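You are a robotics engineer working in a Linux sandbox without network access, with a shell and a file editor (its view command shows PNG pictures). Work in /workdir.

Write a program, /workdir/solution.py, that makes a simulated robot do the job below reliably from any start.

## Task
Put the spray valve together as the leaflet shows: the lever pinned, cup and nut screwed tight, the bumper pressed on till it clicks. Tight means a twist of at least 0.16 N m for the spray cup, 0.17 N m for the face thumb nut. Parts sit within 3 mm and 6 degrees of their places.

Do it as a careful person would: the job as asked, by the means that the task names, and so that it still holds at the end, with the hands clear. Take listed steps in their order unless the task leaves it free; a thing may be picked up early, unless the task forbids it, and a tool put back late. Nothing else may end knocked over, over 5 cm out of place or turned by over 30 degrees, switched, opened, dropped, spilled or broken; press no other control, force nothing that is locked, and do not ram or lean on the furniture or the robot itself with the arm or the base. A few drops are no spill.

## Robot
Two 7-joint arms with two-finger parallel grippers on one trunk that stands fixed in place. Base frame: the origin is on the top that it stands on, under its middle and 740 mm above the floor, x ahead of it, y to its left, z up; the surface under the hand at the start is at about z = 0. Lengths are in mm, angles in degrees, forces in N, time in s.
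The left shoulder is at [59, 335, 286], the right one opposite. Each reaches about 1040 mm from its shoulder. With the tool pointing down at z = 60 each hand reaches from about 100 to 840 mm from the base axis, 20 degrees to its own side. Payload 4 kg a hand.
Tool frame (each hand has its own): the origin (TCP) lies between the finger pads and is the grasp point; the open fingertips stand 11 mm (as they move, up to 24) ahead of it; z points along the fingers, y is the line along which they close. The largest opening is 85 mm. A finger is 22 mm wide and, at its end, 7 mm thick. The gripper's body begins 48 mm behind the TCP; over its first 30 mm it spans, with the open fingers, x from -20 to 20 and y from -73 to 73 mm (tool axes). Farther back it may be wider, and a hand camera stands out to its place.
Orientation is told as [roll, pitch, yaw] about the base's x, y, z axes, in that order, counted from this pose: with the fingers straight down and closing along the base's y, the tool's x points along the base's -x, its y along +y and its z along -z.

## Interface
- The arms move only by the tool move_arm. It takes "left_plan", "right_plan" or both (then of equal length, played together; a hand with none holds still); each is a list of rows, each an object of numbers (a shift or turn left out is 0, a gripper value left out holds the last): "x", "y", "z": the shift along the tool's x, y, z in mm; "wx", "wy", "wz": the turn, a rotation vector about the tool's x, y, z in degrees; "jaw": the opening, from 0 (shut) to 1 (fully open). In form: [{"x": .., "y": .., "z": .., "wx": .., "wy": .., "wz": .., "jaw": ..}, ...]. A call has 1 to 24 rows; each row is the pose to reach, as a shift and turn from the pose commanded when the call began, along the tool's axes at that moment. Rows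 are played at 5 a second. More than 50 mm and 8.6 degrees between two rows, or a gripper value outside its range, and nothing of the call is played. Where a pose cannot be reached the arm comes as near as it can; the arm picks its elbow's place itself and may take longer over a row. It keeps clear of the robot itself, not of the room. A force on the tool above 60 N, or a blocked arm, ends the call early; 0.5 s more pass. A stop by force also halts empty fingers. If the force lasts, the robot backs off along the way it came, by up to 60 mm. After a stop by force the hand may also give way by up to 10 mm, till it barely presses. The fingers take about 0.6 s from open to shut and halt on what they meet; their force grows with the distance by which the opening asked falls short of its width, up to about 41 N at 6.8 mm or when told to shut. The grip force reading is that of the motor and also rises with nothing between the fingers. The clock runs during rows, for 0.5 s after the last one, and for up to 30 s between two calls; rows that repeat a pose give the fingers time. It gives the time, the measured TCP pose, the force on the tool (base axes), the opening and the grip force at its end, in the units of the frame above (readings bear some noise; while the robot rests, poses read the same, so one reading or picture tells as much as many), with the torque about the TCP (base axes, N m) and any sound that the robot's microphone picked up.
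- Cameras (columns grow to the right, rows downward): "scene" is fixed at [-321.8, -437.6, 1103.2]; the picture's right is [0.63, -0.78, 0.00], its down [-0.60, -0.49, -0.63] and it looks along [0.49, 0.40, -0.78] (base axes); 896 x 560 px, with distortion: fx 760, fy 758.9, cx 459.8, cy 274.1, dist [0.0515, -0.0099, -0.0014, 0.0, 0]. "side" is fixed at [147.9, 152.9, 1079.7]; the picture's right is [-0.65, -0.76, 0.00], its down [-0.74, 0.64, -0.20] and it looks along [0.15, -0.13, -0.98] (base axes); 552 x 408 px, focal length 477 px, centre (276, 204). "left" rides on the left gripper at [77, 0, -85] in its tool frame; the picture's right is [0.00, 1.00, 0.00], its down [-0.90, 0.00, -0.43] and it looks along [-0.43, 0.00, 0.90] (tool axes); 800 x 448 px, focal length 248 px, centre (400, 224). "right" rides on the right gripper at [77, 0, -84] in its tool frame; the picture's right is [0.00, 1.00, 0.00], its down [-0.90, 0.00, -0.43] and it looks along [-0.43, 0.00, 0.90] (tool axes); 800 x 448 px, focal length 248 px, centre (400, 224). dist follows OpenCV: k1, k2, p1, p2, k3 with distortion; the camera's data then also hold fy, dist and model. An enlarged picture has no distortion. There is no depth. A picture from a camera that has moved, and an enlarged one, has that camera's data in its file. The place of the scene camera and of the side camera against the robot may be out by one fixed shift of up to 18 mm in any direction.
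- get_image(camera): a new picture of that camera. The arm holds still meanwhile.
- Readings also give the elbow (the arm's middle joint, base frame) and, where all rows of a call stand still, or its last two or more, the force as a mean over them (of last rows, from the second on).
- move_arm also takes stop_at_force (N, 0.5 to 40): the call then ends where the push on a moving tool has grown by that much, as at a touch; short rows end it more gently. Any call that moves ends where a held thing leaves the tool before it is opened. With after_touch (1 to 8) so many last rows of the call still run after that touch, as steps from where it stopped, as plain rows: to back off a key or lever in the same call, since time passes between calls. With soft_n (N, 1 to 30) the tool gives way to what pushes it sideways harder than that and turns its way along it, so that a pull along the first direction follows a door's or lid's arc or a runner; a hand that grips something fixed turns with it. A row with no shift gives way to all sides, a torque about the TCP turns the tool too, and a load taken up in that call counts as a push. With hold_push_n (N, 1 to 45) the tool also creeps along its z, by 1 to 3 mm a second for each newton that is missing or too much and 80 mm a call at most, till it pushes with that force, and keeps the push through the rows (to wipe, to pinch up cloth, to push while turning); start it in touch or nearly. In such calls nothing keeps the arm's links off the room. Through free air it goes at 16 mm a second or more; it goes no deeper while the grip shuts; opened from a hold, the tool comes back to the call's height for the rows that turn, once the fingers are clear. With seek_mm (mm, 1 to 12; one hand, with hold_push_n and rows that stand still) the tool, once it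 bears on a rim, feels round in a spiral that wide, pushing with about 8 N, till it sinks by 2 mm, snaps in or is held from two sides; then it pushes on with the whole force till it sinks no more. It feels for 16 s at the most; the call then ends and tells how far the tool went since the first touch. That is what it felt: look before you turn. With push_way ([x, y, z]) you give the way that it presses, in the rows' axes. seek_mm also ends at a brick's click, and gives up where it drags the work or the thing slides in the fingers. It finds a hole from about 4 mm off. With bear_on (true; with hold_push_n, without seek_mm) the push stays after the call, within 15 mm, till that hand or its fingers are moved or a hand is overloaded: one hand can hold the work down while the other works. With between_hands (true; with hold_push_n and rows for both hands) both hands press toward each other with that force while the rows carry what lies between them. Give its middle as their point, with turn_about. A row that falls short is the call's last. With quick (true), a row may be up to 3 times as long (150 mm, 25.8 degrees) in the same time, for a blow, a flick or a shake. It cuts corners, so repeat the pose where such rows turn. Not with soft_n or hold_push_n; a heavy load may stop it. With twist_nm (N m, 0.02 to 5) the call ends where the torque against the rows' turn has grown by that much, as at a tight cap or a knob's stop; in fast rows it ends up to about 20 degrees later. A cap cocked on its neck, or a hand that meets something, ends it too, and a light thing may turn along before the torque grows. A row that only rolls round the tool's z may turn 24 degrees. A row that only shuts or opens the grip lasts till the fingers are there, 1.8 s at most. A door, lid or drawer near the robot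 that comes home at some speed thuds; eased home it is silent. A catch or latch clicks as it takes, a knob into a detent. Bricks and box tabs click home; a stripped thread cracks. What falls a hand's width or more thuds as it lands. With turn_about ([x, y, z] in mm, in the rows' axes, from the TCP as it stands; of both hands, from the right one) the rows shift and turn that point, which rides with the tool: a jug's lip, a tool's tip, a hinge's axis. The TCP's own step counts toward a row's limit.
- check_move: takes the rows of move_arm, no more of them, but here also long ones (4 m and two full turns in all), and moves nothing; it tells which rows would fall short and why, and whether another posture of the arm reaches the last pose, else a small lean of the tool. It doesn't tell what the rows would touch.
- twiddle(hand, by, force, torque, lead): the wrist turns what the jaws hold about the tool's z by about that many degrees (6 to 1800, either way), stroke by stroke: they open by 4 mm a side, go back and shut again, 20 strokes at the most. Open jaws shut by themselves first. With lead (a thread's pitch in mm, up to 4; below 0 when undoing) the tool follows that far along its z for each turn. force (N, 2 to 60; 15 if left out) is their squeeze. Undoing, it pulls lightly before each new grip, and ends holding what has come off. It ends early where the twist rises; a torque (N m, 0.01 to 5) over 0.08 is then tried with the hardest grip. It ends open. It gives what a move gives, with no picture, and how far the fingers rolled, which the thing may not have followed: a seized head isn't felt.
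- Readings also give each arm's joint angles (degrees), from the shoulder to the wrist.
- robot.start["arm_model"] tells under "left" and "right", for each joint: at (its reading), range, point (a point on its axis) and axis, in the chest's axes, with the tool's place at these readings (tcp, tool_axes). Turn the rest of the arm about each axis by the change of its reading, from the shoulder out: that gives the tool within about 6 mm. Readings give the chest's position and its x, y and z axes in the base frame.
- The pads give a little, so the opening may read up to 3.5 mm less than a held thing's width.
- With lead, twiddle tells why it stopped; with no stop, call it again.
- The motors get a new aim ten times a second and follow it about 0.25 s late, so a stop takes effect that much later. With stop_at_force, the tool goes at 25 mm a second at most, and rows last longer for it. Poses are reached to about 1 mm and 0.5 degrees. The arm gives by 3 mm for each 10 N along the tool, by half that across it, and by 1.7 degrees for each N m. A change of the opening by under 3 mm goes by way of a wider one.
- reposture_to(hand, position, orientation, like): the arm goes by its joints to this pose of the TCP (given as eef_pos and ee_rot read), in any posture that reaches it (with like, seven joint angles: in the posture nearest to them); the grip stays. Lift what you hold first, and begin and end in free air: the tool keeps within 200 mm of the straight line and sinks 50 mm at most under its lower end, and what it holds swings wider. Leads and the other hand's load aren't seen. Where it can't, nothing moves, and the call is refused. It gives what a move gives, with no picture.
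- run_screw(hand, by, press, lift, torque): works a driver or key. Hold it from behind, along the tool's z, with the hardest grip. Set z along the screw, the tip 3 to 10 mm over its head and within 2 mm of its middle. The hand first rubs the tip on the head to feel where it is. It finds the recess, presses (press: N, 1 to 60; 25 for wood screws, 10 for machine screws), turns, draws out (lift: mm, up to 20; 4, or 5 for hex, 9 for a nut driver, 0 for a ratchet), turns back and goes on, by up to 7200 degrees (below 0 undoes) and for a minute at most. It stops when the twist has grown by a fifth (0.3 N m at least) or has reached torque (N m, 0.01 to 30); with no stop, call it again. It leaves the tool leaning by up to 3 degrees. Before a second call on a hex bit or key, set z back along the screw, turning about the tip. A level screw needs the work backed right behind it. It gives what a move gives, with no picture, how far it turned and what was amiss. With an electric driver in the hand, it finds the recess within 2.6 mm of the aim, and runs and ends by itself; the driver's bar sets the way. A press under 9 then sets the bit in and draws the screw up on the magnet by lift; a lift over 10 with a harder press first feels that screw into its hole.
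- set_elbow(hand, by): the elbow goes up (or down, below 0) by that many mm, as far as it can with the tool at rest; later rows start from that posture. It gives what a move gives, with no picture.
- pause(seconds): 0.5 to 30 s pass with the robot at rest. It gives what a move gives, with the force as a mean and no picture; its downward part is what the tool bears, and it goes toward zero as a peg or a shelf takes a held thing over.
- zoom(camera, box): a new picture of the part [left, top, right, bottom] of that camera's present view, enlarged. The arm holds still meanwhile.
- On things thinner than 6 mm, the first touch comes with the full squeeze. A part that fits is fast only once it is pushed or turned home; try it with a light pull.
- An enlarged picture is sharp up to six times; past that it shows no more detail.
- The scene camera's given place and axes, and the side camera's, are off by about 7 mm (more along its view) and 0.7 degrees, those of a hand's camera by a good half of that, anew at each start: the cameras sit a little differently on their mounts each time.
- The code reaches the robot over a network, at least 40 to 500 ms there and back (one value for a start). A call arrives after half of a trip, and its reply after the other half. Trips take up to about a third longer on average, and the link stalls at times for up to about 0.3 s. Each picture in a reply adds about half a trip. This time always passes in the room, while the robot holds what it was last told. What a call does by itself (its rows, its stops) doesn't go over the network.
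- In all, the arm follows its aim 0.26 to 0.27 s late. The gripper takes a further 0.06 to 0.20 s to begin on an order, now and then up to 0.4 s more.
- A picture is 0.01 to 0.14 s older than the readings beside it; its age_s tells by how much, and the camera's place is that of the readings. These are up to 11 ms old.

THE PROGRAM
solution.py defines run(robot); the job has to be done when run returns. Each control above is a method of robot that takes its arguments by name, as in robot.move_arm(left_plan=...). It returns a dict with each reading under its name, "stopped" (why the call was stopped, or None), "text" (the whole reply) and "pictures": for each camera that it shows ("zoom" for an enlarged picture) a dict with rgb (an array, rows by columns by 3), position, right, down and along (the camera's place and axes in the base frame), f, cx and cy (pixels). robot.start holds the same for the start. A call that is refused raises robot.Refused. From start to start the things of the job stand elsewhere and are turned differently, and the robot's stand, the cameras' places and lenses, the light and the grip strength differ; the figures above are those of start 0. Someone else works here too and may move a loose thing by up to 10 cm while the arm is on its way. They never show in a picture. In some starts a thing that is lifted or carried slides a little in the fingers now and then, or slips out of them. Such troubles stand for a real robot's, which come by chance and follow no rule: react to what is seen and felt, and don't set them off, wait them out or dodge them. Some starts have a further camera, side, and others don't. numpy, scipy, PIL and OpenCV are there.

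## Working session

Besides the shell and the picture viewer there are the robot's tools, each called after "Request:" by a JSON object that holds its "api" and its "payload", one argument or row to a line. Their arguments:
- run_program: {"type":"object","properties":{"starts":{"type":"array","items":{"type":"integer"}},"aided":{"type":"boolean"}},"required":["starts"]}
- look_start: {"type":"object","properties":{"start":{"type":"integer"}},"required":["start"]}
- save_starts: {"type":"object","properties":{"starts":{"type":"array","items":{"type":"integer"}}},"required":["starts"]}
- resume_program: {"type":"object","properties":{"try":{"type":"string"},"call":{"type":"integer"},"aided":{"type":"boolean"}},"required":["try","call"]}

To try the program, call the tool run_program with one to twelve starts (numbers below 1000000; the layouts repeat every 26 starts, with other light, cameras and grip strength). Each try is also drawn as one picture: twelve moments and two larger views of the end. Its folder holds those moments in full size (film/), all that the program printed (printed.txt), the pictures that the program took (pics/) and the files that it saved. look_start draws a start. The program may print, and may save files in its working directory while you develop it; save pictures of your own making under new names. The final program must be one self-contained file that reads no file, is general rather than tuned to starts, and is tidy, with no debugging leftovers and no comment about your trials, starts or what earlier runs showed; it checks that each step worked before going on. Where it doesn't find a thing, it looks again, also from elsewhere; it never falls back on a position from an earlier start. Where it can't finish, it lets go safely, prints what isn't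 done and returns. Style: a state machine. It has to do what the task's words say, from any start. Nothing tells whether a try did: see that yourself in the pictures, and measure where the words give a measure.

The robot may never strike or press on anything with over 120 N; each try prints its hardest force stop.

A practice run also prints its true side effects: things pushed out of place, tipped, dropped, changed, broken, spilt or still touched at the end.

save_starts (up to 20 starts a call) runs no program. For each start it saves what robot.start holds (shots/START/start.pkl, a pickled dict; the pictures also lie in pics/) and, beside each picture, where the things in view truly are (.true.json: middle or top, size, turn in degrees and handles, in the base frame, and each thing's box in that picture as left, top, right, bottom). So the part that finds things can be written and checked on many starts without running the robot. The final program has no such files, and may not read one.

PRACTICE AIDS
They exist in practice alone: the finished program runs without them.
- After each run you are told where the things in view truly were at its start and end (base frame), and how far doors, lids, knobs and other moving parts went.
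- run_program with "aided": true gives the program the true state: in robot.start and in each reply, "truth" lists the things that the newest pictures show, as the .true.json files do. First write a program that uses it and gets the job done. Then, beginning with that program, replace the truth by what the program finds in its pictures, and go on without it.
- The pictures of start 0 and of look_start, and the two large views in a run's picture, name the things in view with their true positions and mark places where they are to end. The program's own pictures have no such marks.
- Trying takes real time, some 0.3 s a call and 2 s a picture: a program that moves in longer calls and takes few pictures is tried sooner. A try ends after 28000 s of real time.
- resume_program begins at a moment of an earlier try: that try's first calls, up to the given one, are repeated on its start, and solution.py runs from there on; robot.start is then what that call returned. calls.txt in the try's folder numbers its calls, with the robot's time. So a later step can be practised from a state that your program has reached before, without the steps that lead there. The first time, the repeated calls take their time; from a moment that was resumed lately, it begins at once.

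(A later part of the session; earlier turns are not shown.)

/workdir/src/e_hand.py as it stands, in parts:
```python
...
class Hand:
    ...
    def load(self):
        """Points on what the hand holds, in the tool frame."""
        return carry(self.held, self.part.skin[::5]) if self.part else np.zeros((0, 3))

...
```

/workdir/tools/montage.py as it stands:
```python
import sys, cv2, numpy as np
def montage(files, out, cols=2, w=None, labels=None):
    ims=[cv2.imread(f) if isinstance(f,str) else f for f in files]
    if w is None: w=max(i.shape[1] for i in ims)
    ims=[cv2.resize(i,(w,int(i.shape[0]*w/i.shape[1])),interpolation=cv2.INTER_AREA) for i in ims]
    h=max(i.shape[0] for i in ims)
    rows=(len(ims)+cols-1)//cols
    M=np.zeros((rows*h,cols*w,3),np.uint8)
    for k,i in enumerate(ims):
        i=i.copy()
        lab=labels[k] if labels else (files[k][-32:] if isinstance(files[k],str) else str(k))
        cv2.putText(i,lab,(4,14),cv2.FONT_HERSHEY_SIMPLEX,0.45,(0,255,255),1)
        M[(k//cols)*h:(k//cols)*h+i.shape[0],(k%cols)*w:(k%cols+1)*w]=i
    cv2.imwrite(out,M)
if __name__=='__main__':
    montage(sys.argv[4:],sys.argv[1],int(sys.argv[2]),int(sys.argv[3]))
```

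```bash
cd /workdir; for f in e7 e8 e9 e10 e11; do echo "=== $f"; cat exp/$f.py; done | cut -c1-200
```

```text
=== e7

def run(robot):
    link, L, R = setup(robot)
    H = np.array([369.0, 126.2, 158.0])
    e = carry(R.pose, [91.76, -13.32, 18.24])
    print("eye", e)
    R.settle(shift(*(H - e)) @ R.pose, np.zeros(3))
    print("eye", carry(R.pose, [91.76, -13.32, 18.24]))
    R.look(H, 20); L.look(H, 25)
    tipv = np.array([32.5, 0.0, 18.9])
    P0 = down([0, 0, 0], 90)
    at = lambda dx, dz, depth: placed(P0, H + [dx, -12 + depth, dz] - carry(P0, tipv))
    L.line(at(0, 0, -3), 15)
    L.look(H, 25)
    for dx, dz in ((2.6, 0), (2.0, 0), (-2.0, 0), (0, 2.0), (0, -2.0), (1.3, 0), (0, 0)):
        L.settle(at(dx, dz, -3), Y)
        print("TRY", dx, dz, "tip", carry(L.pose, tipv) - H)
        L.slide([0, 12, 0], 1.5, stop_at_force=4)
        print("   END tip", carry(L.pose, tipv) - H, "R force", R.force)
        if dx or dz:
            L.slide([0, -3 - 12 - (carry(L.pose, tipv) - H)[1], 0], 4)
    L.look(H, 25)
    L.slide([0, 10, 0], 1.5, stop_at_force=4)
    print("   END tip", carry(L.pose, tipv) - H, "R force", R.force)
    L.look(H, 25)
    tell(link, "lever", "pin", "body")
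=== e8

def run(robot):
    link, L, R = setup(robot)
    H = np.array([369.0, 126.2, 158.0])
    tipv = np.array([32.5, 0.0, 20.6])
    P0 = down([0, 0, 0], 90)
    at = lambda dx, dz, depth: placed(P0, H + [dx, -12 + depth, dz] - carry(P0, tipv))
    def back():
        L.slide([0, -3 - 12 - (carry(L.pose, tipv) - H)[1], 0], 4)
    back()
    for mode, dx, dz in (("soft", 1.5, 0), ("soft", 0, -1.5), ("soft", -2.2, 0), ("push", 1.5, 0), ("push", 0, -2), ("seek", 2.5, 0), ("seek", -1.5, 3)):
        L.line(at(dx, dz, -2), 5)
        print("TRY", mode, dx, dz, "tip", carry(L.pose, tipv) - H)
        if mode == "soft":
            L.slide([0, 14, 0], 1.0, stop_at_force=6, soft_n=1.2)
        elif mode == "push":
            L.play([L.goal] * 8, hold_push_n=4, push_way=[1, 0, 0], soft_n=1.2)
        else:
            L.play([L.goal] * 3, hold_push_n=4, push_way=[1, 0, 0], seek_mm=4)
        print("   END tip", carry(L.pose, tipv) - H, "R force", R.force)
        tell(link, "pin", "body")
        back()
=== e9

def best_down(H, position, opening, without, bearings=range(0, 360, 15)):
    c = [(H.cost(down(position, b), opening, without, 1.0), b) for b in bearings]
    return min(x for x in c if x[0] is not None)[1]

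def run(robot):
    link, L, R = setup(robot)
    H = np.array([369.0, 126.2, 158.0])
    B2 = shift(330.7, 126.3)
    L.set_fingers(24)
    L.slide([0, -30, 0], 10)
    L.look(H, 25)
    L.set_fingers(0)
    L.slide([0, 18, 0], 2, stop_at_force=5)
    L.look(H, 25)
    tell(link, "pin", "lever", "body")
    L.slide([0, -8, 0], 8)
    L.slide([0, 0, 90])
    R.set_fingers(15)
    hinge = shift(*H)
    start = R.pose
    path = [hinge @ turn(Y, 52 * s) @ inverse(hinge) @ start @ shift(z=16) @ turn(Y, -25 * min(1, 1.5 * s)) @ shift(z=-16) for s in np.linspace(0, 1, 14)[1:]]
    print([p[:3, 2] for p in path[-1:]])
    R.play(path)
    L.look(H, 60)
    R.set_fingers(24)
    R.line(R.goal @ shift(z=-60), 20)
    R.look(carry(B2, [45, 0, 110]), 60)
    tell(link, "pin", "lever", "body", "cartridge")
    furnish(L.room)
    R.watch([carry(B2, [-20, -140, 230])], carry(B2, [0, 0, 180]))
    for name, height, grip, depth in (("strainer", 14, 5.5, 7), ("restrictor", 10, 5, 4)):
        c = truth(name)
        z = height - grip + tip_reach(13)
        b = best_down(L, [c[0], c[1], z], 26, [name])
        P = down([c[0], c[1], z], b)
        L.travel(raised(P, 45), 26)
        v = L.look(c, 20)
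        F = Fit([tube(0, 6.5, 0, height)], shift(c[0], c[1]), [v], [2, 2, 0, 0, 0, 0]); print("FIT", F.support, F.pose[:3, 3])
        P = placed(P, [*F.pose[:2, 3], z])
        L.line(P, 15, stop_at_force=5)
        L.look(c, 20)
        L.set_fingers(0)
        held = inverse(L.pose) @ F.pose
        held[1, 3] = 0
        furnish(L.room, [name])
        L.slide([0, 0, 30], 10)
        L.look(carry(L.pose @ held, [0, 0, 5]), 20)
        b = best_down(L, carry(B2, [0, 0, 230]), 13, [])
        at = lambda h: placed(down([0, 0, 0], b), carry(B2, [0, 0, 179.6 + h]) - carry(down([0, 0, 0], b), held[:3, 3]))
        L.travel(at(25))
        L.settle(at(3))
        L.look(carry(B2, [0, 0, 182]), 20); R.look(carry(B2, [0, 0, 182]), 20)
        L.slide([0, 0, -3 - depth], 1.5, stop_at_force=4)
        R.look(carry(B2, [0, 0, 182]), 20)
        L.set_fingers(22)
        L.slide([0, 0, 30], 15)
        L.look(carry(B2, [0, 0, 178]), 20); R.look(carry(B2, [0, 0, 182]), 20)
        tell(link, name)
=== e10

def run(robot):
    link, L, R = setup(robot)
    B2 = shift(330.4, 126.3)
    tell(link, "body")
    furnish(L.room)
    top = carry(B2, [0, 0, 190])
    c = truth("cup")
    z = 4 + 8 + tip_reach(54)
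    R.travel(down([480, -480, 330], 0), 85)
    b = best_down(L, [c[0], c[1], z], 74, ["cup"])
    P = down([c[0], c[1], z], b)
    L.travel(raised(P, 65), 74)
    v = L.look(c, 40)
    L.line(P, 15, stop_at_force=5)
    L.look(c, 40)
    L.set_fingers(0)
    held = inverse(L.pose) @ shift(c[0], c[1], 4)
    held[1, 3] = 0
    furnish(L.room, ["cup"])
    L.slide([0, 0, 30], 10)
    L.look(carry(L.pose @ held, [0, 0, 25]), 40)
    L.load = carry(held, tube_skin(27, 0, 31, 15))
    b = best_down(L, carry(B2, [0, 0, 260]), 47, [], [0, 30, -30, 60])
    at = lambda h: placed(down([0, 0, 0], b), carry(B2, [0, 0, 179.6 + h]) - carry(down([0, 0, 0], b), held[:3, 3]))
    L.travel(at(25))
    R.watch([carry(B2, [0, -150, 205]), carry(B2, [-60, -140, 205])], top)
    L.line(at(4), 10)
    L.look(top + 15 * Z, 40); R.look(top + 10 * Z, 35)
    L.slide([0, 0, -16], 1.5, stop_at_force=5)
    R.look(top + 10 * Z, 35)
    tell(link, "cup")
    for k in range(2):
        r = L.work("twiddle", by=360, lead=1.5, torque=0.22)
        print(r["text"])
        R.look(top + 10 * Z, 35)
        tell(link, "cup", "body")
=== e11

def run(robot):
    link, L, R = setup(robot)
    B2 = shift(330.4, 126.3)
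    tell(link, "body")
    furnish(L.room, ["cup"])
    top = carry(B2, [0, 0, 190])
    R.watch([carry(B2, [0, -190, 235]), carry(B2, [-60, -180, 235])], top)
    R.look(top + 25 * Z, 45)
    L.slide([0, 0, -21], 10)
    L.look(top + 15 * Z, 40); R.look(top + 10 * Z, 35)
    L.slide([0, 0, -16], 1.5, stop_at_force=5)
    R.look(top + 10 * Z, 35)
    tell(link, "cup")
    for k in range(2):
        r = L.work("twiddle", by=360, lead=1.5, torque=0.22)
        print(r["text"])
        R.look(top + 10 * Z, 35)
        tell(link, "cup", "body")
```

```bash
cd /workdir; for f in common14 e12 e13 e14 e15 e16 e17 e18 e19; do echo "=== $f"; cat exp/$f.py; done | cut -c1-200
```

```text
=== common14

def fetch(H, name, foot, tips, width, radius, height):
    c = truth(name)
    z = foot + tips + tip_reach(width)
    b = best_down(H, [c[0], c[1], z], width + 16, [name])
    P = down([c[0], c[1], z], b)
    H.travel(raised(P, 45), width + 16)
    H.look(c, radius + 10)
    H.line(raised(P, 6), 15, stop_at_force=5)
    H.settle(P, across=np.zeros(3))
    H.set_fingers(0)
    held = inverse(H.pose) @ shift(c[0], c[1], foot)
    held[1, 3] = 0
    furnish(H.room, [name, "cup"])
    H.slide([0, 0, 30], 10)
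    H.look(carry(H.pose @ held, [0, 0, height / 2]), radius + 10)
    H.load = carry(held, tube_skin(radius, 0, height + 1, height))
    return held


def over(H, held, B2, z, off=(0, 0, 0)):
    b = best_down(H, carry(B2, [0, 0, 290]), 47, [])
    return lambda h: placed(down([0, 0, 0], b), carry(B2, [0, 0, z + h]) + off - carry(down([0, 0, 0], b), held[:3, 3]))


=== e12

def run(robot):
    link, L, R = setup(robot)
    B2 = shift(330.4, 126.3)
    furnish(L.room, ["cup"])
    top = carry(B2, [0, 0, 190])
    R.play([R.goal @ shift(z=-40)])
    L.play([L.goal @ turn(Z, -20 * k) for k in (1, 2, 3)])
    L.play([L.goal] * 3, hold_push_n=6, seek_mm=3)
    R.look(top + 5 * Z, 30)
    tell(link, "cup")
    for k in range(6):
        L.play([L.goal @ turn(Z, 16 * k) for k in (1, 2, 3)], hold_push_n=6, twist_nm=0.25)
        tell(link, "cup")
    R.look(top + 5 * Z, 30)
    L.slide([0, 0, 2], 1, stop_at_force=4)
    tell(link, "cup", "body")
=== e13

def run(robot):
    link, L, R = setup(robot)
    B2 = shift(330.4, 126.3)
    top = carry(B2, [0, 0, 190])
    for k in range(3):
        r = L.work("twiddle", by=1080, lead=1.4, torque=0.24)
        tell(link, "cup", "body")
        if "twist" in str(r["stopped"]) or "tight" in str(r["stopped"]): break
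    print({k: v for k, v in r.items() if not k.startswith(("left", "right", "truth", "text", "chest"))})
    R.look(top + 0 * Z, 35)
    L.set_fingers(0)
    L.play([L.goal @ turn(Z, 2 * k) for k in range(1, 11)], twist_nm=0.3)
    tell(link, "cup", "body")
    L.set_fingers(75)
    L.slide([0, 0, 50])
    R.look(top + 5 * Z, 35); L.look(top, 35)
=== e14

def fetch(H, name, foot, tips, width, radius, height):
    c = truth(name)
    z = foot + tips + tip_reach(width)
    b = best_down(H, [c[0], c[1], z], width + 16, [name])
    P = down([c[0], c[1], z], b)
    H.travel(raised(P, 45), width + 16)
    H.look(c, radius + 10)
    H.line(raised(P, 6), 15, stop_at_force=5)
    H.settle(P, across=np.zeros(3))
    H.set_fingers(0)
    held = inverse(H.pose) @ shift(c[0], c[1], foot)
    held[1, 3] = 0
    furnish(H.room, [name, "cup"])
    H.slide([0, 0, 30], 10)
    H.look(carry(H.pose @ held, [0, 0, height / 2]), radius + 10)
    H.load = carry(held, tube_skin(radius, 0, height + 1, height))
    return held


def over(H, held, B2, z, off=(0, 0, 0)):
    b = best_down(H, carry(B2, [0, 0, 290]), 47, [])
    return lambda h: placed(down([0, 0, 0], b), carry(B2, [0, 0, z + h]) + off - carry(down([0, 0, 0], b), held[:3, 3]))


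def run(robot):
    link, L, R = setup(robot)
    B2 = shift(330.3, 126.5)
    tell(link, "body")
    furnish(L.room)
    top = carry(B2, [0, 0, 198])
    L.watch([carry(B2, [0, 190, 265]), carry(B2, [-60, 180, 265]), carry(B2, [60, 180, 265])], top)
    L.look(top, 40)
    held = fetch(R, "gasket", 12, 3.0, 40, 20, 6)
    at = over(R, held, B2, 198)
    R.travel(at(45))
    R.line(at(20), 10)
    R.look(top + 10 * Z, 40); L.look(top + 5 * Z, 35)
    R.settle(at(2))
    R.look(top + 5 * Z, 32); L.look(top + 5 * Z, 35)
    R.slide([0, 0, -7], 1.5, stop_at_force=4)
    L.look(top + 5 * Z, 35)
    tell(link, "gasket")
    R.set_fingers(48)
    R.load = R.load[:0]
    R.slide([0, 0, 30])
    R.look(top, 32)
    tell(link, "gasket")
    held = fetch(R, "face", 0, 6.0, 40, 20, 11)
    at = over(R, held, B2, 214)
    R.travel(at(30))
    R.settle(at(3))
    R.look(top + 20 * Z, 35); L.look(top + 10 * Z, 35)
    R.slide([0, 0, -26], 2, stop_at_force=4)
    R.look(top + 5 * Z, 35); L.look(top + 10 * Z, 35)
    tell(link, "face")
=== e15

def fetch(H, name, foot, tips, width, radius, height):
    c = truth(name)
    z = foot + tips + tip_reach(width)
    b = best_down(H, [c[0], c[1], z], width + 16, [name])
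    P = down([c[0], c[1], z], b)
    H.travel(raised(P, 45), width + 16)
    H.look(c, radius + 10)
    H.line(raised(P, 6), 15, stop_at_force=5)
    H.settle(P, across=np.zeros(3))
    H.set_fingers(0)
    held = inverse(H.pose) @ shift(c[0], c[1], foot)
    held[1, 3] = 0
    furnish(H.room, [name, "cup"])
    H.slide([0, 0, 30], 10)
    H.look(carry(H.pose @ held, [0, 0, height / 2]), radius + 10)
    H.load = carry(held, tube_skin(radius, 0, height + 1, height))
    return held


def over(H, held, B2, z, off=(0, 0, 0)):
    b = best_down(H, carry(B2, [0, 0, 290]), 47, [])
    return lambda h: placed(down([0, 0, 0], b), carry(B2, [0, 0, z + h]) + off - carry(down([0, 0, 0], b), held[:3, 3]))



def run(robot):
    link, L, R = setup(robot)
    B2 = shift(330.3, 126.5)
    tell(link, "body")
    furnish(L.room, ["face", "gasket", "cup"])
    L.room.things["cup"] = [post(B2, 27, 168, 204), post(B2, 4, 204, 214)]
    top = carry(B2, [0, 0, 205])
    R.set_fingers(50)
    R.slide([0, 0, 40])
    R.look(top, 35)
    held = fetch(R, "nut", 4, 6.0, 25, 12.5, 16)
    at = over(R, held, B2, 214)
    R.travel(at(30))
    R.line(at(3), 10)
    L.look(top + 15 * Z, 30)
    R.look(top + 15 * Z, 30)
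    L.play([L.goal @ shift(z=-45)])
    R.play([R.goal] * 3, hold_push_n=6, seek_mm=3)
    tell(link, "nut")
    L.look(top + 10 * Z, 30)
    for k in range(4):
        n = int((160 - R.joints[6]) / 22)
        r = R.play([R.goal @ turn(Z, 22 * k) for k in range(1, n + 1)], hold_push_n=5, twist_nm=0.12)
        tell(link, "nut")
        if r["stopped"]: break
        R.set_fingers(34)
        R.play([R.goal @ turn(Z, -22 * k) for k in range(1, n + 1)])
        R.set_fingers(0)
    R.play([R.goal @ turn(Z, 2 * k) for k in range(1, 24)], twist_nm=0.2)
    tell(link, "nut", "body")
    L.look(top + 10 * Z, 30)
    R.set_fingers(40)
    R.slide([0, 0, 45])
    R.look(top + 10 * Z, 35)
=== e16

def run(robot):
    link, L, R = setup(robot)
    B2 = shift(330.3, 126.5)
    top = carry(B2, [0, 0, 205])
    sense = R.linkage.signs[6]
    for k in range(10):
        R.set_fingers(33)
        back = R.joints[6] * sense + 140
        n = int(np.ceil(back / 23))
        R.play([R.goal @ turn(Z, -back * k / n) for k in range(1, n + 1)])
        R.set_fingers(0)
        r = R.play([R.goal @ turn(Z, 22 * k) for k in range(1, 14)], hold_push_n=4, twist_nm=0.1)
        tell(link, "nut", "body")
        if r["stopped"]: break
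    R.play([R.goal @ turn(Z, 2 * k) for k in range(1, 16)], twist_nm=0.15)
    tell(link, "nut", "body")
    L.look(top + 10 * Z, 30)
    R.set_fingers(40)
    R.slide([0, 0, 45])
    R.look(top + 10 * Z, 35)
=== e17

def fetch(H, name, foot, tips, width, radius, height):
    c = truth(name)
    z = foot + tips + tip_reach(width)
    b = best_down(H, [c[0], c[1], z], width + 16, [name])
    P = down([c[0], c[1], z], b)
    H.travel(raised(P, 45), width + 16)
    H.look(c, radius + 10)
    H.line(raised(P, 6), 15, stop_at_force=5)
    H.settle(P, across=np.zeros(3))
    H.set_fingers(0)
    held = inverse(H.pose) @ shift(c[0], c[1], foot)
    held[1, 3] = 0
    furnish(H.room, [name, "cup"])
    H.slide([0, 0, 30], 10)
    H.look(carry(H.pose @ held, [0, 0, height / 2]), radius + 10)
    H.load = carry(held, tube_skin(radius, 0, height + 1, height))
    return held


def over(H, held, B2, z, off=(0, 0, 0)):
    b = best_down(H, carry(B2, [0, 0, 290]), 47, [])
    return lambda h: placed(down([0, 0, 0], b), carry(B2, [0, 0, z + h]) + off - carry(down([0, 0, 0], b), held[:3, 3]))



def run(robot):
    link, L, R = setup(robot)
    B2 = shift(330.3, 126.5)
    tell(link, "body")
    furnish(L.room, ["face", "gasket", "cup", "nut"])
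    L.room.things["cup"] = [post(B2, 27, 168, 204), post(B2, 13, 204, 222)]
    top = carry(B2, [0, 0, 205])
    R.line(placed(swing(R.pose[:3, 2], -Z) @ R.pose, carry(B2, [0, 0, 234])), 15)
    r = R.work("twiddle", by=1080, lead=1.1, torque=0.25)
    tell(link, "nut", "face", "gasket", "cup", "body")
    L.look(top + 5 * Z, 30)
    R.slide([0, 0, 60])
    R.look(top + 5 * Z, 35)
    R.watch([carry(B2, [0, -220, 265]), carry(B2, [-60, -210, 265]), carry(B2, [60, -210, 265])], top)
    held = fetch(L, "bumper", 4, 8.0, 59, 29.5, 22)
    L.room.things["cup"] = [post(B2, 27, 168, 204), post(B2, 13, 204, 222)]
    at = over(L, held, B2, 198)
    L.travel(at(50))
    L.line(at(4), 10)
    L.look(top, 45); R.look(top - 5 * Z, 45)
    for k in range(4):
        L.slide([0, 0, -6], 1.5, stop_at_force=8)
        R.look(top - 10 * Z, 45)
        tell(link, "bumper")
=== e18

def fetch(H, name, foot, tips, width, radius, height):
    c = truth(name)
    z = foot + tips + tip_reach(width)
    b = best_down(H, [c[0], c[1], z], width + 16, [name])
    P = down([c[0], c[1], z], b)
    H.travel(raised(P, 45), width + 16)
    H.look(c, radius + 10)
    H.line(raised(P, 6), 15, stop_at_force=5)
    H.settle(P, across=np.zeros(3))
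    H.set_fingers(0)
    held = inverse(H.pose) @ shift(c[0], c[1], foot)
    held[1, 3] = 0
    furnish(H.room, [name, "cup"])
    H.slide([0, 0, 30], 10)
    H.look(carry(H.pose @ held, [0, 0, height / 2]), radius + 10)
    H.load = carry(held, tube_skin(radius, 0, height + 1, height))
    return held


def over(H, held, B2, z, off=(0, 0, 0)):
    b = best_down(H, carry(B2, [0, 0, 290]), 47, [])
    return lambda h: placed(down([0, 0, 0], b), carry(B2, [0, 0, z + h]) + off - carry(down([0, 0, 0], b), held[:3, 3]))



def run(robot):
    link, L, R = setup(robot)
    B2 = shift(330.3, 126.5)
    L.look()
    tell(link, "bumper")
    furnish(L.room, ["face", "gasket", "cup", "nut"])
    top = carry(B2, [0, 0, 205])
    held = fetch(L, "bumper", 4, 8.0, 59, 29.5, 22)
    L.room.things["cup"] = [post(B2, 27, 168, 204), post(B2, 13, 204, 222)]
    at = over(L, held, B2, 198)
    L.travel(at(50))
    L.line(at(9), 10, stop_at_force=5)
    L.look(top, 45); R.look(top - 5 * Z, 45)
    for k in range(4):
        L.slide([0, 0, -8], 1.5, stop_at_force=8 + 6 * k)
        R.look(top - 10 * Z, 45)
        tell(link, "bumper")
=== e19

import json
def run(robot):
    t0 = _time.time()
    link, L, R = setup(robot, None)
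    VERBOSE[0] = False
    log = []
    def zoom(H, box, tag):
        r = link.call("zoom", camera=H.side, box=box)
        log.append((tag, H.side, H.opening))
    def both(poses, opening):
        n = max(len(blend(H.goal, T)) for H, T in zip((L, R), poses))
        plans = {}
        for H, T in zip((L, R), poses):
            path = blend(H.goal, T)
            plans[H.side + "_plan"] = H.rows(path + path[-1:] * (n - len(path)), opening)
        link.call("move_arm", **plans)
        for H, T in zip((L, R), poses): H.aim = shift(*-H.bias) @ T
    y0 = truth("leaflet")[1]
    for H in (L, R): zoom(H, [215, 240, 585, 447], "finger")
    both([L.goal, R.goal], 40)
    for H in (L, R): zoom(H, [290, 250, 510, 373], "finger")
    both([L.goal, R.goal], 0)
    for H in (L, R): zoom(H, [290, 250, 510, 373], "finger")
    both([down([300, 230, 470], 180), down([300, -230, 470], 180)], 85)
    for H in (L, R):
        zoom(H, [215, 240, 585, 447], "finger")
        link.call("get_image", camera=H.side); log.append(("wide", H.side, H.opening))
        for u in (160, 400):
            for v in (0, 130):
                zoom(H, [u, v, u + 240, v + 135], "tile")
    link.call("get_image", camera="scene"); log.append(("scene", "scene", 0))
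    json.dump({"log": log, "truth": TRUTH}, open("log.json", "w"))
    print("real", _time.time() - t0, _time.time(), link.readings["time_s"])
```

View /workdir/start0/pics/000_scene.png

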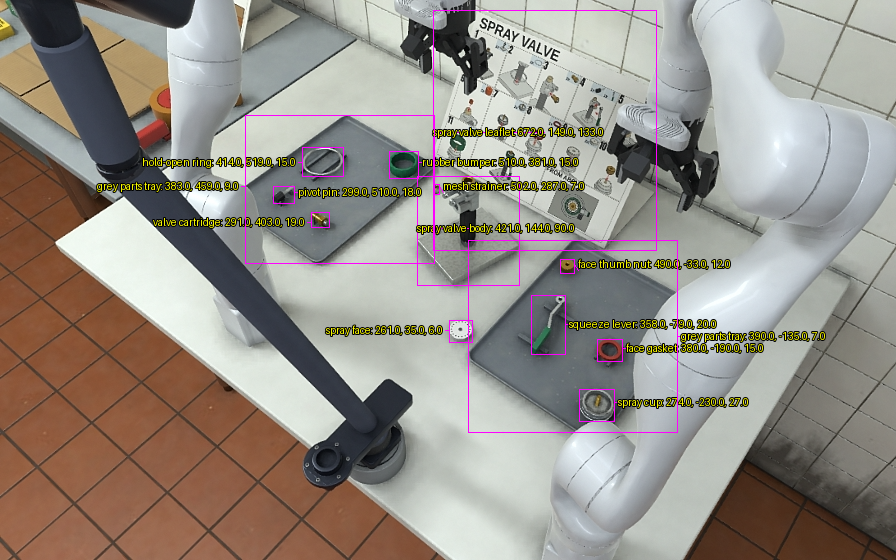

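```bash
cd /workdir; for f in e1 e2 e3 e4 e5 e6; do echo "=== $f"; cat exp/$f.py; done | cut -c1-200; cat tools/L.py
```

```text
=== e1

def run(robot):
    link, L, R = setup(robot)
    B = shift(420.8, 144.2, 0) @ turn(Z, 163)
    L.travel(down([400, 520, 330], 270), 330)
    G = B @ down([0, 0, 150], 0)
    R.travel(raised(G, 80), 300, 55)
    R.line(G, 20)
    R.set_fingers(0, 4)
    R.slide([0, 0, 40], 10)
    B2 = shift(330, 130, 0)
    G2 = B2 @ down([0, 0, 150], 0)
    R.travel(raised(G2, 40), 190)
    R.line(raised(G2, -1), 8)
    R.set_fingers(55, 3)
    R.slide([0, 0, 100])
    tell(link, "body")
    R.look(carry(B2, [15, 0, 170]), 40)
    R.travel(down([330, -250, 330], 0), 300)
    # ring
    c = truth("ring")
    P = down([0, 0, 0], 0, 32, 90)
    grip = np.array([c[0], c[1] + 39.5, 14.5])
    P = placed(P, grip - P[:3, 2] * (24.3 - 3.5))
    L.travel(P @ shift(z=-40), 250, 11)
    L.look(grip, 50)
    L.settle(P @ shift(z=-8), P[:3, 2])
    L.line(P, 4)
    L.look(grip, 30)
    L.set_fingers(0, 4)
    held = inverse(L.pose) @ shift(c[0], c[1], 14.5)
    L.slide([0, 0, 30], 10)
    L.look(carry(L.pose @ held, [0, 0, 0]), 50)
    at = lambda x, z: B2 @ shift(x, 0, z) @ inverse(held)
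    L.travel(at(14, 200), 260)
    R.travel(aimed(carry(B2, [0, -200, 260]), carry(B2, [0, 0, 120]), -Z), 330)
    R.look(carry(B2, [0, 0, 190]), 80)
    tell(link, "ring")
    L.line(at(14, 100), 15, stop_at_force=6)
    R.look(carry(B2, [0, 0, 120]), 80)
    L.line(at(0, 40), 15, stop_at_force=6)
    L.line(at(0, 15), 5, stop_at_force=4)
    R.look(carry(B2, [0, 0, 40]), 70)
    tell(link, "ring")
    L.slide([0, 0, 1.5])
    L.set_fingers(9, 3)
    L.line(L.goal @ shift(z=-15), 4)
    R.look(carry(B2, [0, 0, 40]), 70)
    tell(link, "ring", "body")
    L.line(L.goal @ shift(z=-80))
=== e2

def run(robot):
    link, L, R = setup(robot)
    tell(link, "body")
    furnish(L.room)
    B2 = shift(329.5, 126.3)
    c = truth("ring")
    P = down([0, 0, 0], 180, 45, 0)
    Q = placed(P, [0, 39.0, -9.5] - carry(P, [-11, 0, 24.3]))
    ring = shift(c[0], c[1], 14.5) @ turn(Z, 90)
    P = ring @ Q
    L.travel(raised(P, 40), 13)
    L.line(raised(P, 12), 15)
    L.line(raised(P, -3), 3, stop_at_force=3)
    L.slide([0, 0, 0.7])
    L.look(c, 50)
    L.set_fingers(0, 1)
    held = inverse(L.pose) @ ring
    furnish(L.room, ["ring"])
    L.load = carry(held, [42 * heading(a) for a in range(0, 360, 20)])
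    L.slide([0, 0, 30], 10)
    L.look(carry(L.pose @ held, [0, 0, 0]), 50)
    def at(z, dx, dy, g, phi, chi):
        return B2 @ shift(dx, dy, z) @ turn(Z, g - 90) @ turn(X, -phi) @ turn(Y, chi) @ inverse(held)
    W = [[195,14.5,0,105,0,0],[160,14.5,0,105,0,0],[146,13.5,1,107,2,2],[134,5,6,114,8,2],[107,6,4,113,19,2],[90,5,7,119,15,5],[80,-3,8,145,8,7],[42,-4,4,145,6,10],[32,0,0,145,3,10]]
    L.travel(at(*W[0]))
    R.travel(aimed(carry(B2, [-100, -190, 260]), carry(B2, [0, 0, 100]), -Z), 85)
    R.look(carry(B2, [0, 0, 190]), 70)
    L.look(carry(B2, [14, 0, 190]), 50)
    tell(link, "ring")
    path = []
    for a, b in zip(W, W[1:]):
        path += blend(at(*a), at(*b), 10, 5)
    L.play(path, stop_at_force=6)
    R.look(carry(B2, [0, 0, 50]), 70)
    L.slide([0, 0, -14], 3, stop_at_force=3)
    R.look(carry(B2, [0, 0, 40]), 70)
    tell(link, "ring")
    L.slide([0, 0, 1])
    L.set_fingers(12, 3)
    L.look(carry(B2, [0, 0, 18]), 50)
    L.line(L.goal @ shift(z=-25), 8)
    R.look(carry(B2, [0, 0, 30]), 70)
    tell(link, "ring", "body")
    L.line(L.goal @ shift(y=40, z=-80))
=== e3

def run(robot):
    link, L, R = setup(robot)
    tell(link, "body")
    furnish(L.room)
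    B2 = shift(329.5, 126.3)
    c = truth("cartridge")
    R.watch([carry(B2, [30, -170, 200])], carry(B2, [30, 0, 131]))
    C = shift(*c) @ turn(Z, 89)
    P = down([0, 0, 0], 0, 35, 180)
    Q = placed(P, [-12, 0, -6] - carry(P, [0, 0, tip_reach(21)]))
    P = C @ Q
    L.travel(P @ shift(z=-45), 34)
    L.look(c, 25)
    L.line(P, 15, stop_at_force=5)
    L.look(c, 25)
    L.set_fingers(0, 1)
    held = inverse(L.pose) @ C
    furnish(L.room, ["cartridge"])
    L.slide([0, 0, 30], 10)
    L.look(carry(L.pose @ held, [0, 0, 0]), 25)
    at = lambda gap: B2 @ shift(25 + gap + 18, 0, 131) @ turn(Z, 180) @ inverse(held)
    L.travel(at(22))
    L.settle(at(3), X)
    R.look(carry(B2, [35, 0, 135]), 35)
    L.look(carry(B2, [35, 0, 135]), 35)
    tell(link, "cartridge")
    L.slide([-8, 0, 0], 2, stop_at_force=8)
    R.look(carry(B2, [35, 0, 135]), 35)
    L.slide([-5, 0, 0], 2, stop_at_force=8)
    L.slide([-5, 0, 0], 2, stop_at_force=8)
    R.look(carry(B2, [35, 0, 135]), 35)
    tell(link, "cartridge", "body")
    L.set_fingers(30, 2)
    L.slide([30, 0, 0], 10)
    R.look(carry(B2, [35, 0, 135]), 35)
    tell(link, "cartridge", "body")
    L.set_fingers(0, 1)
    P = down([0, 0, 0], 180, 35, 0)
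    push = lambda x: B2 @ placed(P, [x, 0, 131] - carry(P, [11, 0, tip_reach(0)]))
    L.line(push(52), 10)
    L.line(push(36), 2, stop_at_force=8)
    R.look(carry(B2, [35, 0, 135]), 35)
    tell(link, "cartridge", "body")
    L.slide([25, 0, 0], 10)
    R.look(carry(B2, [35, 0, 135]), 35)
    tell(link, "cartridge", "body")
=== e4

def run(robot):
    link, L, R = setup(robot)
    tell(link, "body", "lever", "pin")
    furnish(L.room)
    B2 = shift(329.5, 126.3)
    # pin
    c = truth("pin")
    C = shift(*c) @ turn(Z, TRUTH["pin"]["yaw"] + 90)
    Q = placed(down([0, 0, 0], 0), [-8, 0, -6 + tip_reach(16)])
    P = C @ Q
    L.travel(P @ shift(z=-45), 28)
    L.look(c, 35)
    L.line(P, 15, stop_at_force=5)
    L.look(c, 35)
    L.set_fingers(0, 1)
    pin = inverse(L.pose) @ C
    furnish(L.room, ["pin"])
    L.slide([0, 0, 30], 10)
    L.look(carry(L.pose @ pin, [0, 0, 0]), 35)
    # lever
    c = truth("lever")
    C = shift(*c) @ turn(Z, TRUTH["lever"]["yaw"] + 90)
    P = C @ placed(down([0, 0, 0], 4.6), [-37.5, -10.9, -6.5 + tip_reach(9)])
    R.travel(P @ shift(z=-45), 24)
    R.look(c, 65)
    R.line(P, 15, stop_at_force=5)
    R.look(c, 65)
    R.set_fingers(0, 1)
    lever = inverse(R.pose) @ C @ shift(52.5, 9.3)
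    furnish(L.room, ["pin", "lever"])
    R.slide([0, 0, 30], 10)
    R.look(carry(R.pose @ lever, [0, 0, 0]), 20)
    R.load = carry(lever, spaced([(10, 0, 0), (-40, -6, 0), (-115, -22, 0)], 8))
    R0 = pose(np.stack([Z, -X, -Y], 1), 0)
    hold = lambda gap, alpha=60: B2 @ shift(37 + gap, 0, 157) @ turn(Y, -alpha) @ R0 @ inverse(lever)
    R.travel(hold(40))
    at = lambda gap: B2 @ shift(37, -12.5 - gap - 24, 157) @ turn(Z, 90) @ inverse(pin)
    L.travel(raised(at(6), 40))
    L.line(at(6), 15)
    R.settle(hold(18), X)
    H = carry(B2, [37, 0, 157])
    L.look(H, 30)
    R.look(H, 25)
    tell(link, "lever", "pin", "body")
=== e5

def run(robot):
    link, L, R = setup(robot)
    def go(H, T, swivel=15):
        q = H.linkage.solve(T, swivel)
        if norm(H.linkage.mirrored(q) - H.joints) < norm(q - H.joints): q = H.linkage.mirrored(q)
        p, o = to_reading(T)
        t0, q0 = link.readings["time_s"], H.joints
        try:
            r = link.call("reposture_to", hand=H.side, position=[round(v, 2) for v in p], orientation=[round(v, 2) for v in o], like=[round(float(v), 1) for v in q])
        except robot.Refused:
            return
        print("   like", q.round(), "dq", (H.joints - q0).round(), "dt %.1f" % (r["time_s"] - t0), "err", np.round(apart(H.reading, T), 2))
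        H.aim = H.reading
    go(L, down([480, 250, 310], 180))
    go(L, down([480, 280, 310], 180))
    go(L, down([480, 280, 310], 180), 40)
    go(L, down([400, 400, 150], 180))
    go(L, down([400, 400, 150], 90))
    go(L, down([400, 400, 150], 0))
    go(L, down([330, 150, 280], 0))
    go(L, down([330, 150, 280], 270))
    go(L, down([330, 150, 280], 180))
    go(L, down([280, 480, 100], 180))
    go(L, down([280, 480, 100], 180), 45)
    go(L, down([150, 100, 100], 180), 25)
    go(L, down([550, 500, 100], 0), 15)
    L.slide([0, 0, -40], 15)
    L.slide([0, 0, 40], 15)
=== e6

def run(robot):
    link, L, R = setup(robot)
    B2 = shift(329.5, 126.3)
    H = carry(B2, [37, 0, 157])
    L.slide([0, 0, 25], 15)
    R.look(H, 20)
    for k in range(3):
        R.slide([-6, 0, 0], 2, stop_at_force=3)
        R.look(H, 20)
        L.look(H, 25)
    tell(link, "lever", "pin", "body")
import glob,pickle,json,sys,os
sys.path.insert(0,'/workdir/tools')
exec(''.join(open(f).read() for f in sorted(glob.glob('/workdir/src/[a-z]_*.py')))+open('/workdir/tools/dev.py').read())
from montage import montage
_d=pickle.load(open('/workdir/shots/0/start.pkl','rb'))
LK={h:Linkage(_d['arm_model'][h],np.array(_d['chest position']),h) for h in('left','right')}
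def he(v): return placed(turn(np.array(v[3:])),v[:3])
def loadview(f,corr=np.eye(4)):
    d=json.load(open(f[:-4]+'.json')); d['rgb']=cv2.imread(f)[...,::-1]; v=View(d,corr); v.tool=v.given@inverse(MOUNT); v.file=f; return v
def dots(v,pts,col=(0,0,255),img=None,r=10):
    im=v.rgb[...,::-1].copy() if img is None else img
    for p in v.project(pts).reshape(-1,2):
        if np.all(np.abs(p)<5000): cv2.circle(im,tuple((p*16).round().astype(int).tolist()),r,col,-1,cv2.LINE_AA,4)
    return im
def overlay(shape,T,v,scenery=(),col=(0,0,255),img=None,spacing=None,r=14):
    p=contour(shape,T,v,spacing or 7/scale_at(v,T[:3,3]),[*scenery,*fingers_in(v)])[0]
    return dots(v,carry(T,p),col,img,r)
def sheet(ims,cols=2,w=900,out='/workdir/tmp/m.png'):
    ims=[cv2.resize(i,(w,int(w*0.56)),interpolation=cv2.INTER_AREA) for i in ims]
    while len(ims)%cols: ims.append(np.zeros_like(ims[0]))
    cv2.imwrite(out,np.vstack([np.hstack(ims[i:i+cols]) for i in range(0,len(ims),cols)]))
def V(run,n,side,opening=None,kind='zoom'):
    v=loadview(glob.glob('/workdir/runs/%03d_*/pics/%03d_%s.png'%(run,n,kind))[0],he(HE0[side])); v.opening=opening; return v
def tune(make,p0,jobs,names=None,steps=(0.6,0.4,0.25,0.2,0.15),prior=1.0):
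    """jobs: list of (views, pose function of p, scenery); make(p)->shape. Least squares on all of p."""
    p=np.array(p0,float)
    E={id(v):Edges(v.rgb,1.2) for vs,_,_ in jobs for v in vs}
    for slack in steps:
        A,Ob,Me,W=[],[],[],[]
        shapes=[make(p+0.02*e) for e in np.eye(len(p))]; sh=make(p)
        for vs,pf,sc in jobs:
            T=pf(p)
            for v in vs:
                s=scale_at(v,T[:3,3]); 
                pts,d,w,idx=contour(sh,T,v,4/s,[*sc,*fingers_in(v)])
                if len(pts)<3: continue
                px,n=normals_of(v,carry(T,pts),d@T[:3,:3].T); s=np.median([scale_at(v,q) for q in carry(T,pts)[::5]])
                J=[]
                for k,sk in enumerate(shapes):
                    Tk=pf(p+0.02*np.eye(len(p))[k]); rows=[]
                    for piece in sk:
                        for st,_ in piece.edges(carry(piece.inverse@inverse(Tk),v.eye),0.15):
                            rows.append(np.hstack([carry(piece.pose,st[:,:3]),st[:,3:]@piece.pose[:3,:3].T]))
                    q=np.zeros_like(pts)
                    for e in np.unique(idx):
                        m=idx==e; R=rows[min(e,len(rows)-1)]
                        j=((pts[m][:,None]-R[:,:3])**2).sum(2).argmin(1); a=R[j,:3]; t=R[j,3:]
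                        q[m]=a+t*((pts[m]-a)*t).sum(1,keepdims=True)
                    J.append(q if k<0 else ((v.project(carry(Tk,q))-px)*n).sum(1)/0.02/s)
                o,me=E[id(v)].across(px,n,30)
                A.append(np.array(J).T); Ob.append(o/s); Me.append(me); W.append(w)
        A,Ob,Me,W=map(np.concatenate,(A,Ob,Me,W)); st=np.zeros(len(p)); ea=np.arange(len(A))
        for _ in range(8):
            pl=Me*np.exp(-0.5*((Ob-(A@st)[:,None])/slack)**2); b=pl.argmax(1); w=pl[ea,b]*W
            st=np.linalg.solve(A.T@(A*w[:,None])+prior*np.eye(len(p)),A.T@(w*Ob[ea,b])-prior*(p-p0))
        p+=st
    print('support %.2f'%(w.sum()/W.sum()),' '.join('%s=%.2f'%(n,x) for n,x in zip(names or range(len(p)),p)))
    return p
class Fake:
    class Refused(Exception): pass
def fake(n=0):
    rb=Fake(); rb.start=pickle.load(open('/workdir/shots/%d/start.pkl'%n,'rb'))
    link,L,R=_plain_setup(rb); TRUTH.clear()
    for f in glob.glob('/workdir/shots/%d/pics/*.true.json'%n): _note_truth({'truth':json.load(open(f))['things']})
    furnish(L.room); return link,L,R
def logged(run,n):
    d='/workdir/runs/%03d_start%d'%(run,n); J=json.load(open(d+'/log.json'))
    fs=[f for f in sorted(glob.glob(d+'/pics/*.png'),key=lambda f:int(os.path.basename(f).split('_')[0])) if not os.path.basename(f).startswith('000')]
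    out=[]
    for f,e in zip(fs,J['log']):
        v=loadview(f); v.tag,v.side,v.opening=e[:3]; v.extra=e[3:]; out.append(v)
    return out,J['truth']
CORR36=pickle.load(open('/workdir/tmp/corr36.pkl','rb'))
def survey36(n):
    vs,tr=logged(36,n); out=[]
    for side in('left','right'):
        for v in vs:
            if v.side==side: v.pose=v.given@CORR36[(n,side)]
        out.append(mosaic([v for v in vs if v.tag=='wide' and v.side==side][0],[v for v in vs if v.tag=='tile' and v.side==side]))
    return out,tr
PARTS={'leaflet':LEAFLET,'trayL':TRAY,'trayR':TRAY,'body':BODY,'ring':RING,'cartridge':CARTRIDGE,'pin':PIN,'lever':LEVER,'strainer':STRAINER,'restrictor':RESTRICTOR,'cup':CUP,'gasket':GASKET,'face':FACE,'nut':NUT,'bumper':BUMPER}
def true_pose(k,t):
    c=t['centre']; T=shift(*c[:2])@turn(Z,t['yaw']+(0 if k=='body' else 90))
    if k=='leaflet': return T@shift(-96.5)
    return raised(T,c[2] if k in('pin','cartridge','lever','ring') else t['foot_top_z'][0])
```

```bash
cd /workdir; cat > tmp/lay.py <<'E'
import json,glob
import numpy as np
for n in range(13):
    t={}
    for f in sorted(glob.glob(f'shots/{n}/pics/*.true.json')):
        d=json.load(open(f))
        for x in (d if isinstance(d,list) else d.get('things',d)):
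            nm=x['name'].split()[-1]
            if nm=='tray': nm='trayL' if x['size'][2]>15 else 'trayR'
            t[nm]=x
    print(n,' '.join('%s(%d,%d%s)'%(k[:5],v['centre'][0],v['centre'][1],',%d'%v['yaw'] if k in('body','lever','pin','cartridge','leaflet','trayL','trayR') else '') for k,v in sorted(t.items())))
print(t['body']); print(t['lever']); print(t['pin']); print(t['cartridge'])
E
python tmp/lay.py
```

```text
0 body(421,144,163) bumpe(510,381) cartr(291,403,-1) cup(274,-230) face(261,35) gaske(380,-190) leafl(672,149,-90) lever(358,-79,-90) nut(490,-33) pin(299,510,-91) restr(541,225) ring(414,519) strai(502,287) trayL(383,459,-91) trayR(390,-135,-90)
1 body(236,-71,107) bumpe(420,-52) cartr(217,141,-2) cup(460,-189) face(196,-229) gaske(330,-440) leafl(625,-90,-90) lever(308,-329,-90) nut(476,-498) pin(227,248,-92) restr(215,309) ring(341,254) strai(295,397) trayL(309,195,-92) trayR(340,-385,-90)
2 body(215,94,-95) bumpe(363,159) cartr(199,298,0) cup(230,-68) face(379,20) gaske(280,-290) leafl(573,47,-90) lever(258,-179,-90) nut(373,-346) pin(206,405,-90) restr(363,256) ring(320,415) strai(-5,287) trayL(290,355,-90) trayR(290,-235,-90)
3 body(396,88,-174) bumpe(397,248) cartr(272,387,-7) cup(473,-186) face(256,-173) gaske(380,-240) leafl(672,120,-90) lever(358,-129,-90) nut(492,-26) pin(292,492,-97) restr(260,215) ring(406,488) strai(287,139) trayL(369,432,-97) trayR(390,-185,-90)
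4 body(308,110,-66) bumpe(443,118) cartr(212,357,-2) cup(155,-60) face(279,-339) gaske(331,-240) leafl(625,110,-90) lever(308,-129,-90) nut(426,-1) pin(222,464,-92) restr(170,123) ring(337,470) strai(167,433) trayL(305,411,-92) trayR(341,-185,-90)
5 body(321,-44,142) bumpe(407,260) cartr(283,221,11) cup(168,-311) face(519,11) gaske(380,-390) leafl(675,-40,-90) lever(358,-279,-90) nut(252,-180) pin(269,328,-79) restr(537,307) ring(379,359) strai(360,107) trayL(361,295,-79) trayR(390,-335,-90)
6 body(249,106,-146) bumpe(418,183) cartr(235,337,-1) cup(195,-270) face(451,14) gaske(333,-274) leafl(625,110,-90) lever(286,-172,-77) nut(261,-45) pin(244,445,-91) restr(174,292) ring(358,453) strai(531,400) trayL(327,393,-91) trayR(330,-218,-77)
7 body(163,-68,-123) bumpe(436,-54) cartr(238,150,5) cup(483,-407) face(426,-172) gaske(330,-390) leafl(625,-40,-90) lever(308,-279,-90) nut(251,-448) pin(236,258,-85) restr(379,216) ring(349,277) strai(257,202) trayR(340,-335,-90)
8 body(495,14,-95) bumpe(302,-4) cartr(299,198,0) cup(291,-170) face(526,-184) gaske(379,-416) leafl(675,-40,-90) lever(358,-306,-91) nut(352,-100) pin(306,305,-90) restr(522,298) ring(420,315) strai(196,165) trayL(390,255,-90) trayR(389,-362,-91)
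9 body(282,35,-48) bumpe(524,386) cartr(299,248,0) cup(478,-345) face(469,-44) gaske(380,-340) leafl(675,10,-90) lever(358,-229,-90) nut(464,83) pin(306,355,-90) restr(408,446) ring(420,365) strai(503,27) trayL(390,305,-90) trayR(390,-285,-90)
10 body(397,96,-173) bumpe(438,318) cartr(214,336,1) cup(247,-212) face(310,-359) gaske(330,-240) leafl(604,192,-91) lever(307,-129,-90) nut(144,116) pin(219,444,-89) restr(190,191) ring(333,455) strai(218,282) trayL(304,395,-89) trayR(340,-185,-90)
11 body(309,59,101) bumpe(502,79) cartr(299,298,0) cup(208,-95) face(532,-235) gaske(384,-272) leafl(675,60,-90) lever(361,-161,-90) nut(456,-142) pin(306,405,-90) restr(108,220) ring(420,415) strai(291,237) trayL(390,355,-90) trayR(394,-217,-90)
12 body(468,110,-107) bumpe(358,284) cartr(277,462,-8) cup(241,-243) face(300,67) gaske(380,-190) leafl(675,160,-90) lever(357,-79,-90) nut(514,-132) pin(298,567,-98) restr(258,226) ring(412,562) strai(299,154) trayR(390,-135,-90)
{'name': 'spray valve body', 'centre': [468.0, 110.0, 90.0], 'size': [150.0, 120.0, 180.0], 'yaw': -107.0, 'tilt': 0, 'foot_top_z': [0.0, 180.0], 'box': [242, 128, 299, 184]}
{'name': 'squeeze lever', 'centre': [357.0, -79.0, 20.0], 'size': [35.0, 16.0, 121.0], 'yaw': -90.0, 'tilt': 90, 'foot_top_z': [12.0, 28.0], 'box': [337, 157, 365, 197]}
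{'name': 'pivot pin', 'centre': [298.0, 567.0, 18.0], 'size': [16.0, 16.0, 48.0], 'yaw': -98.0, 'tilt': 90, 'foot_top_z': [10.0, 26.0], 'box': [112, 261, 120, 281]}
{'name': 'valve cartridge', 'centre': [277.0, 462.0, 19.0], 'size': [21.0, 21.0, 36.0], 'yaw': -8.0, 'tilt': 90, 'foot_top_z': [8.0, 30.0], 'box': [151, 261, 166, 270]}
```

```bash
cd /workdir; ls runs/035_start0 | head -20; ls runs/035_start0/film | head -20; for f in runs/035_start0/*.txt; do echo == $f; tail -5 $f | cut -c1-400; done
```

```text
calls.txt
film
film.png
pics
printed.txt
solution.py
00_654s.png
01_728s.png
02_728s.png
03_740s.png
04_760s.png
05_760s.png
06_762s.png
07_762s.png
08_764s.png
09_766s.png
10_766s.png
11_766s.png
== runs/035_start0/calls.txt
514 764.2 s zoom
515 764.3 s get_image
516 766.1 s move_arm
517 766.1 s zoom
518 766.2 s get_image
== runs/035_start0/printed.txt
#28 mv l6 {'stop_at_force': 26} p=[330.6, 126.5, 210.7] r=[0.0, 0.0, -165.0] F=[-5.3, 3.6, 21.6] M=[0.18, 0.17, -0.05] w=58.4 g=40 q=[37, 10, 0, 113, 0, 55, -51] t=766 (3.1s)
    TEXT: heard: snap
#29 zoom right
#30 get_image scene
TRUTH bumper [330.0, 127.0, 195.0] in body [  0.   0. 195.] yaw -113.0 tilt 0 [184.0, 206.0]
```

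```bash
cd /workdir; grep -h -A2 "twiddle" runs/02[5-9]_start0/printed.txt runs/03[0-5]_start0/printed.txt | grep -v get_image | cut -c1-420 | head -40; echo; grep -h -A1 "seek_mm" runs/0[23]*_start0/printed.txt | cut -c1-420 | head -24; grep -h "TRUTH ring" runs/01*_start0/printed.txt | tail -8
```

```text
#11 twiddle l {'by': 360, 'lead': 1.5, 'torque': 0.22} p=[342.1, 142.5, 219.7] r=[-2.3, -0.1, 136.1] F=[0.7, 1.0, -0.2] M=[0.03, -0.06, 0.06] w=17.5 g=41 q=[21, 10, -17, 112, 6, 57, 2] t=400 (21.5s) STOP: the grip shut on nothing
    TEXT: fingers rolled: 71.0 | strokes: 2 | stopped: the grip shut on nothing
time_s: 400.1
--
#14 twiddle l {'by': 360, 'lead': 1.5, 'torque': 0.22} p=[351.8, 134.8, 233.4] r=[-1.6, -1.7, 96.2] F=[0.0, -1.0, -0.5] M=[0.05, -0.02, 0.0] w=0.0 g=33 q=[-3, 16, -48, 108, 16, 62, 31] t=427 (30.3s) STOP: the grip shut on nothing
    TEXT: heard: thud | fingers rolled: 220.0 | strokes: 2 | stopped: the grip shut on nothing
time_s: 426.6
--
#1 twiddle l {'by': 1080, 'lead': 1.4, 'torque': 0.24} p=[330.6, 126.7, 197.0] r=[0.3, -0.1, 123.3] F=[0.4, 0.7, 0.2] M=[-0.02, 0.02, -0.01] w=67.1 g=0 q=[25, 12, -13, 114, 3, 52, 16] t=479 (120.0s) STOP: the twist at the wrist rose to the torque asked for
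    TEXT: fingers rolled: 763.0 | strokes: 7 | stopped: the twist at the wrist rose to the torque asked for
--
#3 twiddle r {'by': 1080, 'lead': 1.1, 'torque': 0.25} p=[330.5, 126.3, 232.8] r=[0.0, 0.5, 130.6] F=[-0.2, 0.5, -0.1] M=[-0.01, 0.04, 0.01] w=36.9 g=0 q=[68, 33, 15, 74, -8, 73, -102] t=728 (112.2s) STOP: the twist at the wrist rose to the torque asked for
    TEXT: fingers rolled: 951.0 | strokes: 7 | stopped: the twist at the wrist rose to the torque asked for

#23 mv l3 {'hold_push_n': 4, 'push_way': [1, 0, 0], 'seek_mm': 4} p=[368.6, 103.2, 180.3] r=[0.0, -0.8, -89.6] F=[0.1, -0.6, 0.6] M=[-0.03, -0.01, 0.01] w=15.7 g=41 q=[63, 20, 37, 110, -16, 53, -108] t=265 (14.3s) STOP: stopped in row 3 (left hand): it sank and bears again, or is held from two sides
    TEXT: the left tool went since the first touch: [-3.1, 21.3, 2.0]
--
#27 mv l3 {'hold_push_n': 4, 'push_way': [1, 0, 0], 'seek_mm': 4} p=[368.4, 103.3, 180.4] r=[1.1, -0.8, -90.0] F=[-0.4, -1.4, 0.3] M=[-0.02, 0.02, 0.03] w=15.7 g=41 q=[64, 20, 37, 111, -15, 51, -109] t=273 (11.2s) STOP: stopped in row 3 (left hand): it sank and bears again, or is held from two sides
    TEXT: the left tool went since the first touch: [0.5, 13.5, -0.4]
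--
#3 mv l3 {'hold_push_n': 6, 'seek_mm': 3} p=[330.3, 126.2, 200.9] r=[0.0, 0.0, -60.2] F=[0.2, -0.4, -2.5] M=[-0.04, 0.0, 0.0] w=53.1 g=40 q=[69, 13, 39, 115, -10, 54, -144] t=390 (12.9s) STOP: stopped in row 3 (left hand): it sank and bears again, or is held from two sides
    TEXT: the left tool went since the first touch: [0.0, 0.0, 0.0]
--
#20 mv r3 {'hold_push_n': 6, 'seek_mm': 3} p=[330.3, 126.3, 239.8] r=[-0.1, -0.6, 89.7] F=[1.3, 2.0, 0.3] M=[0.03, 0.01, -0.08] w=24.0 g=41 q=[60, 32, 2, 74, -1, 72, -148] t=574 (13.2s) STOP: stopped in row 3 (right hand): it sank and bears again, or is held from two sides
    TEXT: the right tool went since the first touch: [-0.1, -0.2, -0.1]
TRUTH ring [414.0, 517.0, 15.0] in body [ 85. 391.  15.] yaw -90.0 tilt 0 [12.0, 17.0]
TRUTH ring [414.0, 517.0, 15.0] in body [ 85. 391.  15.] yaw -90.0 tilt 0 [12.0, 17.0]
TRUTH ring [345.0, 128.0, 204.0] in body [ 15.   2. 204.] yaw -111.0 tilt 13 [192.0, 216.0]
TRUTH ring [343.0, 136.0, 139.0] in body [ 13.  10. 139.] yaw -111.0 tilt 36 [111.0, 167.0]
TRUTH ring [331.0, 127.0, 125.0] in body [  1.   1. 125.] yaw -91.0 tilt 63 [73.0, 176.0]
TRUTH ring [344.0, 128.0, 195.0] in body [ 14.   2. 195.] yaw -165.0 tilt 2 [191.0, 199.0]
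TRUTH ring [329.0, 127.0, 33.0] in body [-1.  1. 33.] yaw -125.0 tilt 11 [19.0, 46.0]
TRUTH ring [329.0, 126.0, 22.0] in body [-1.  0. 22.] yaw -124.0 tilt 0 [19.0, 24.0]
```

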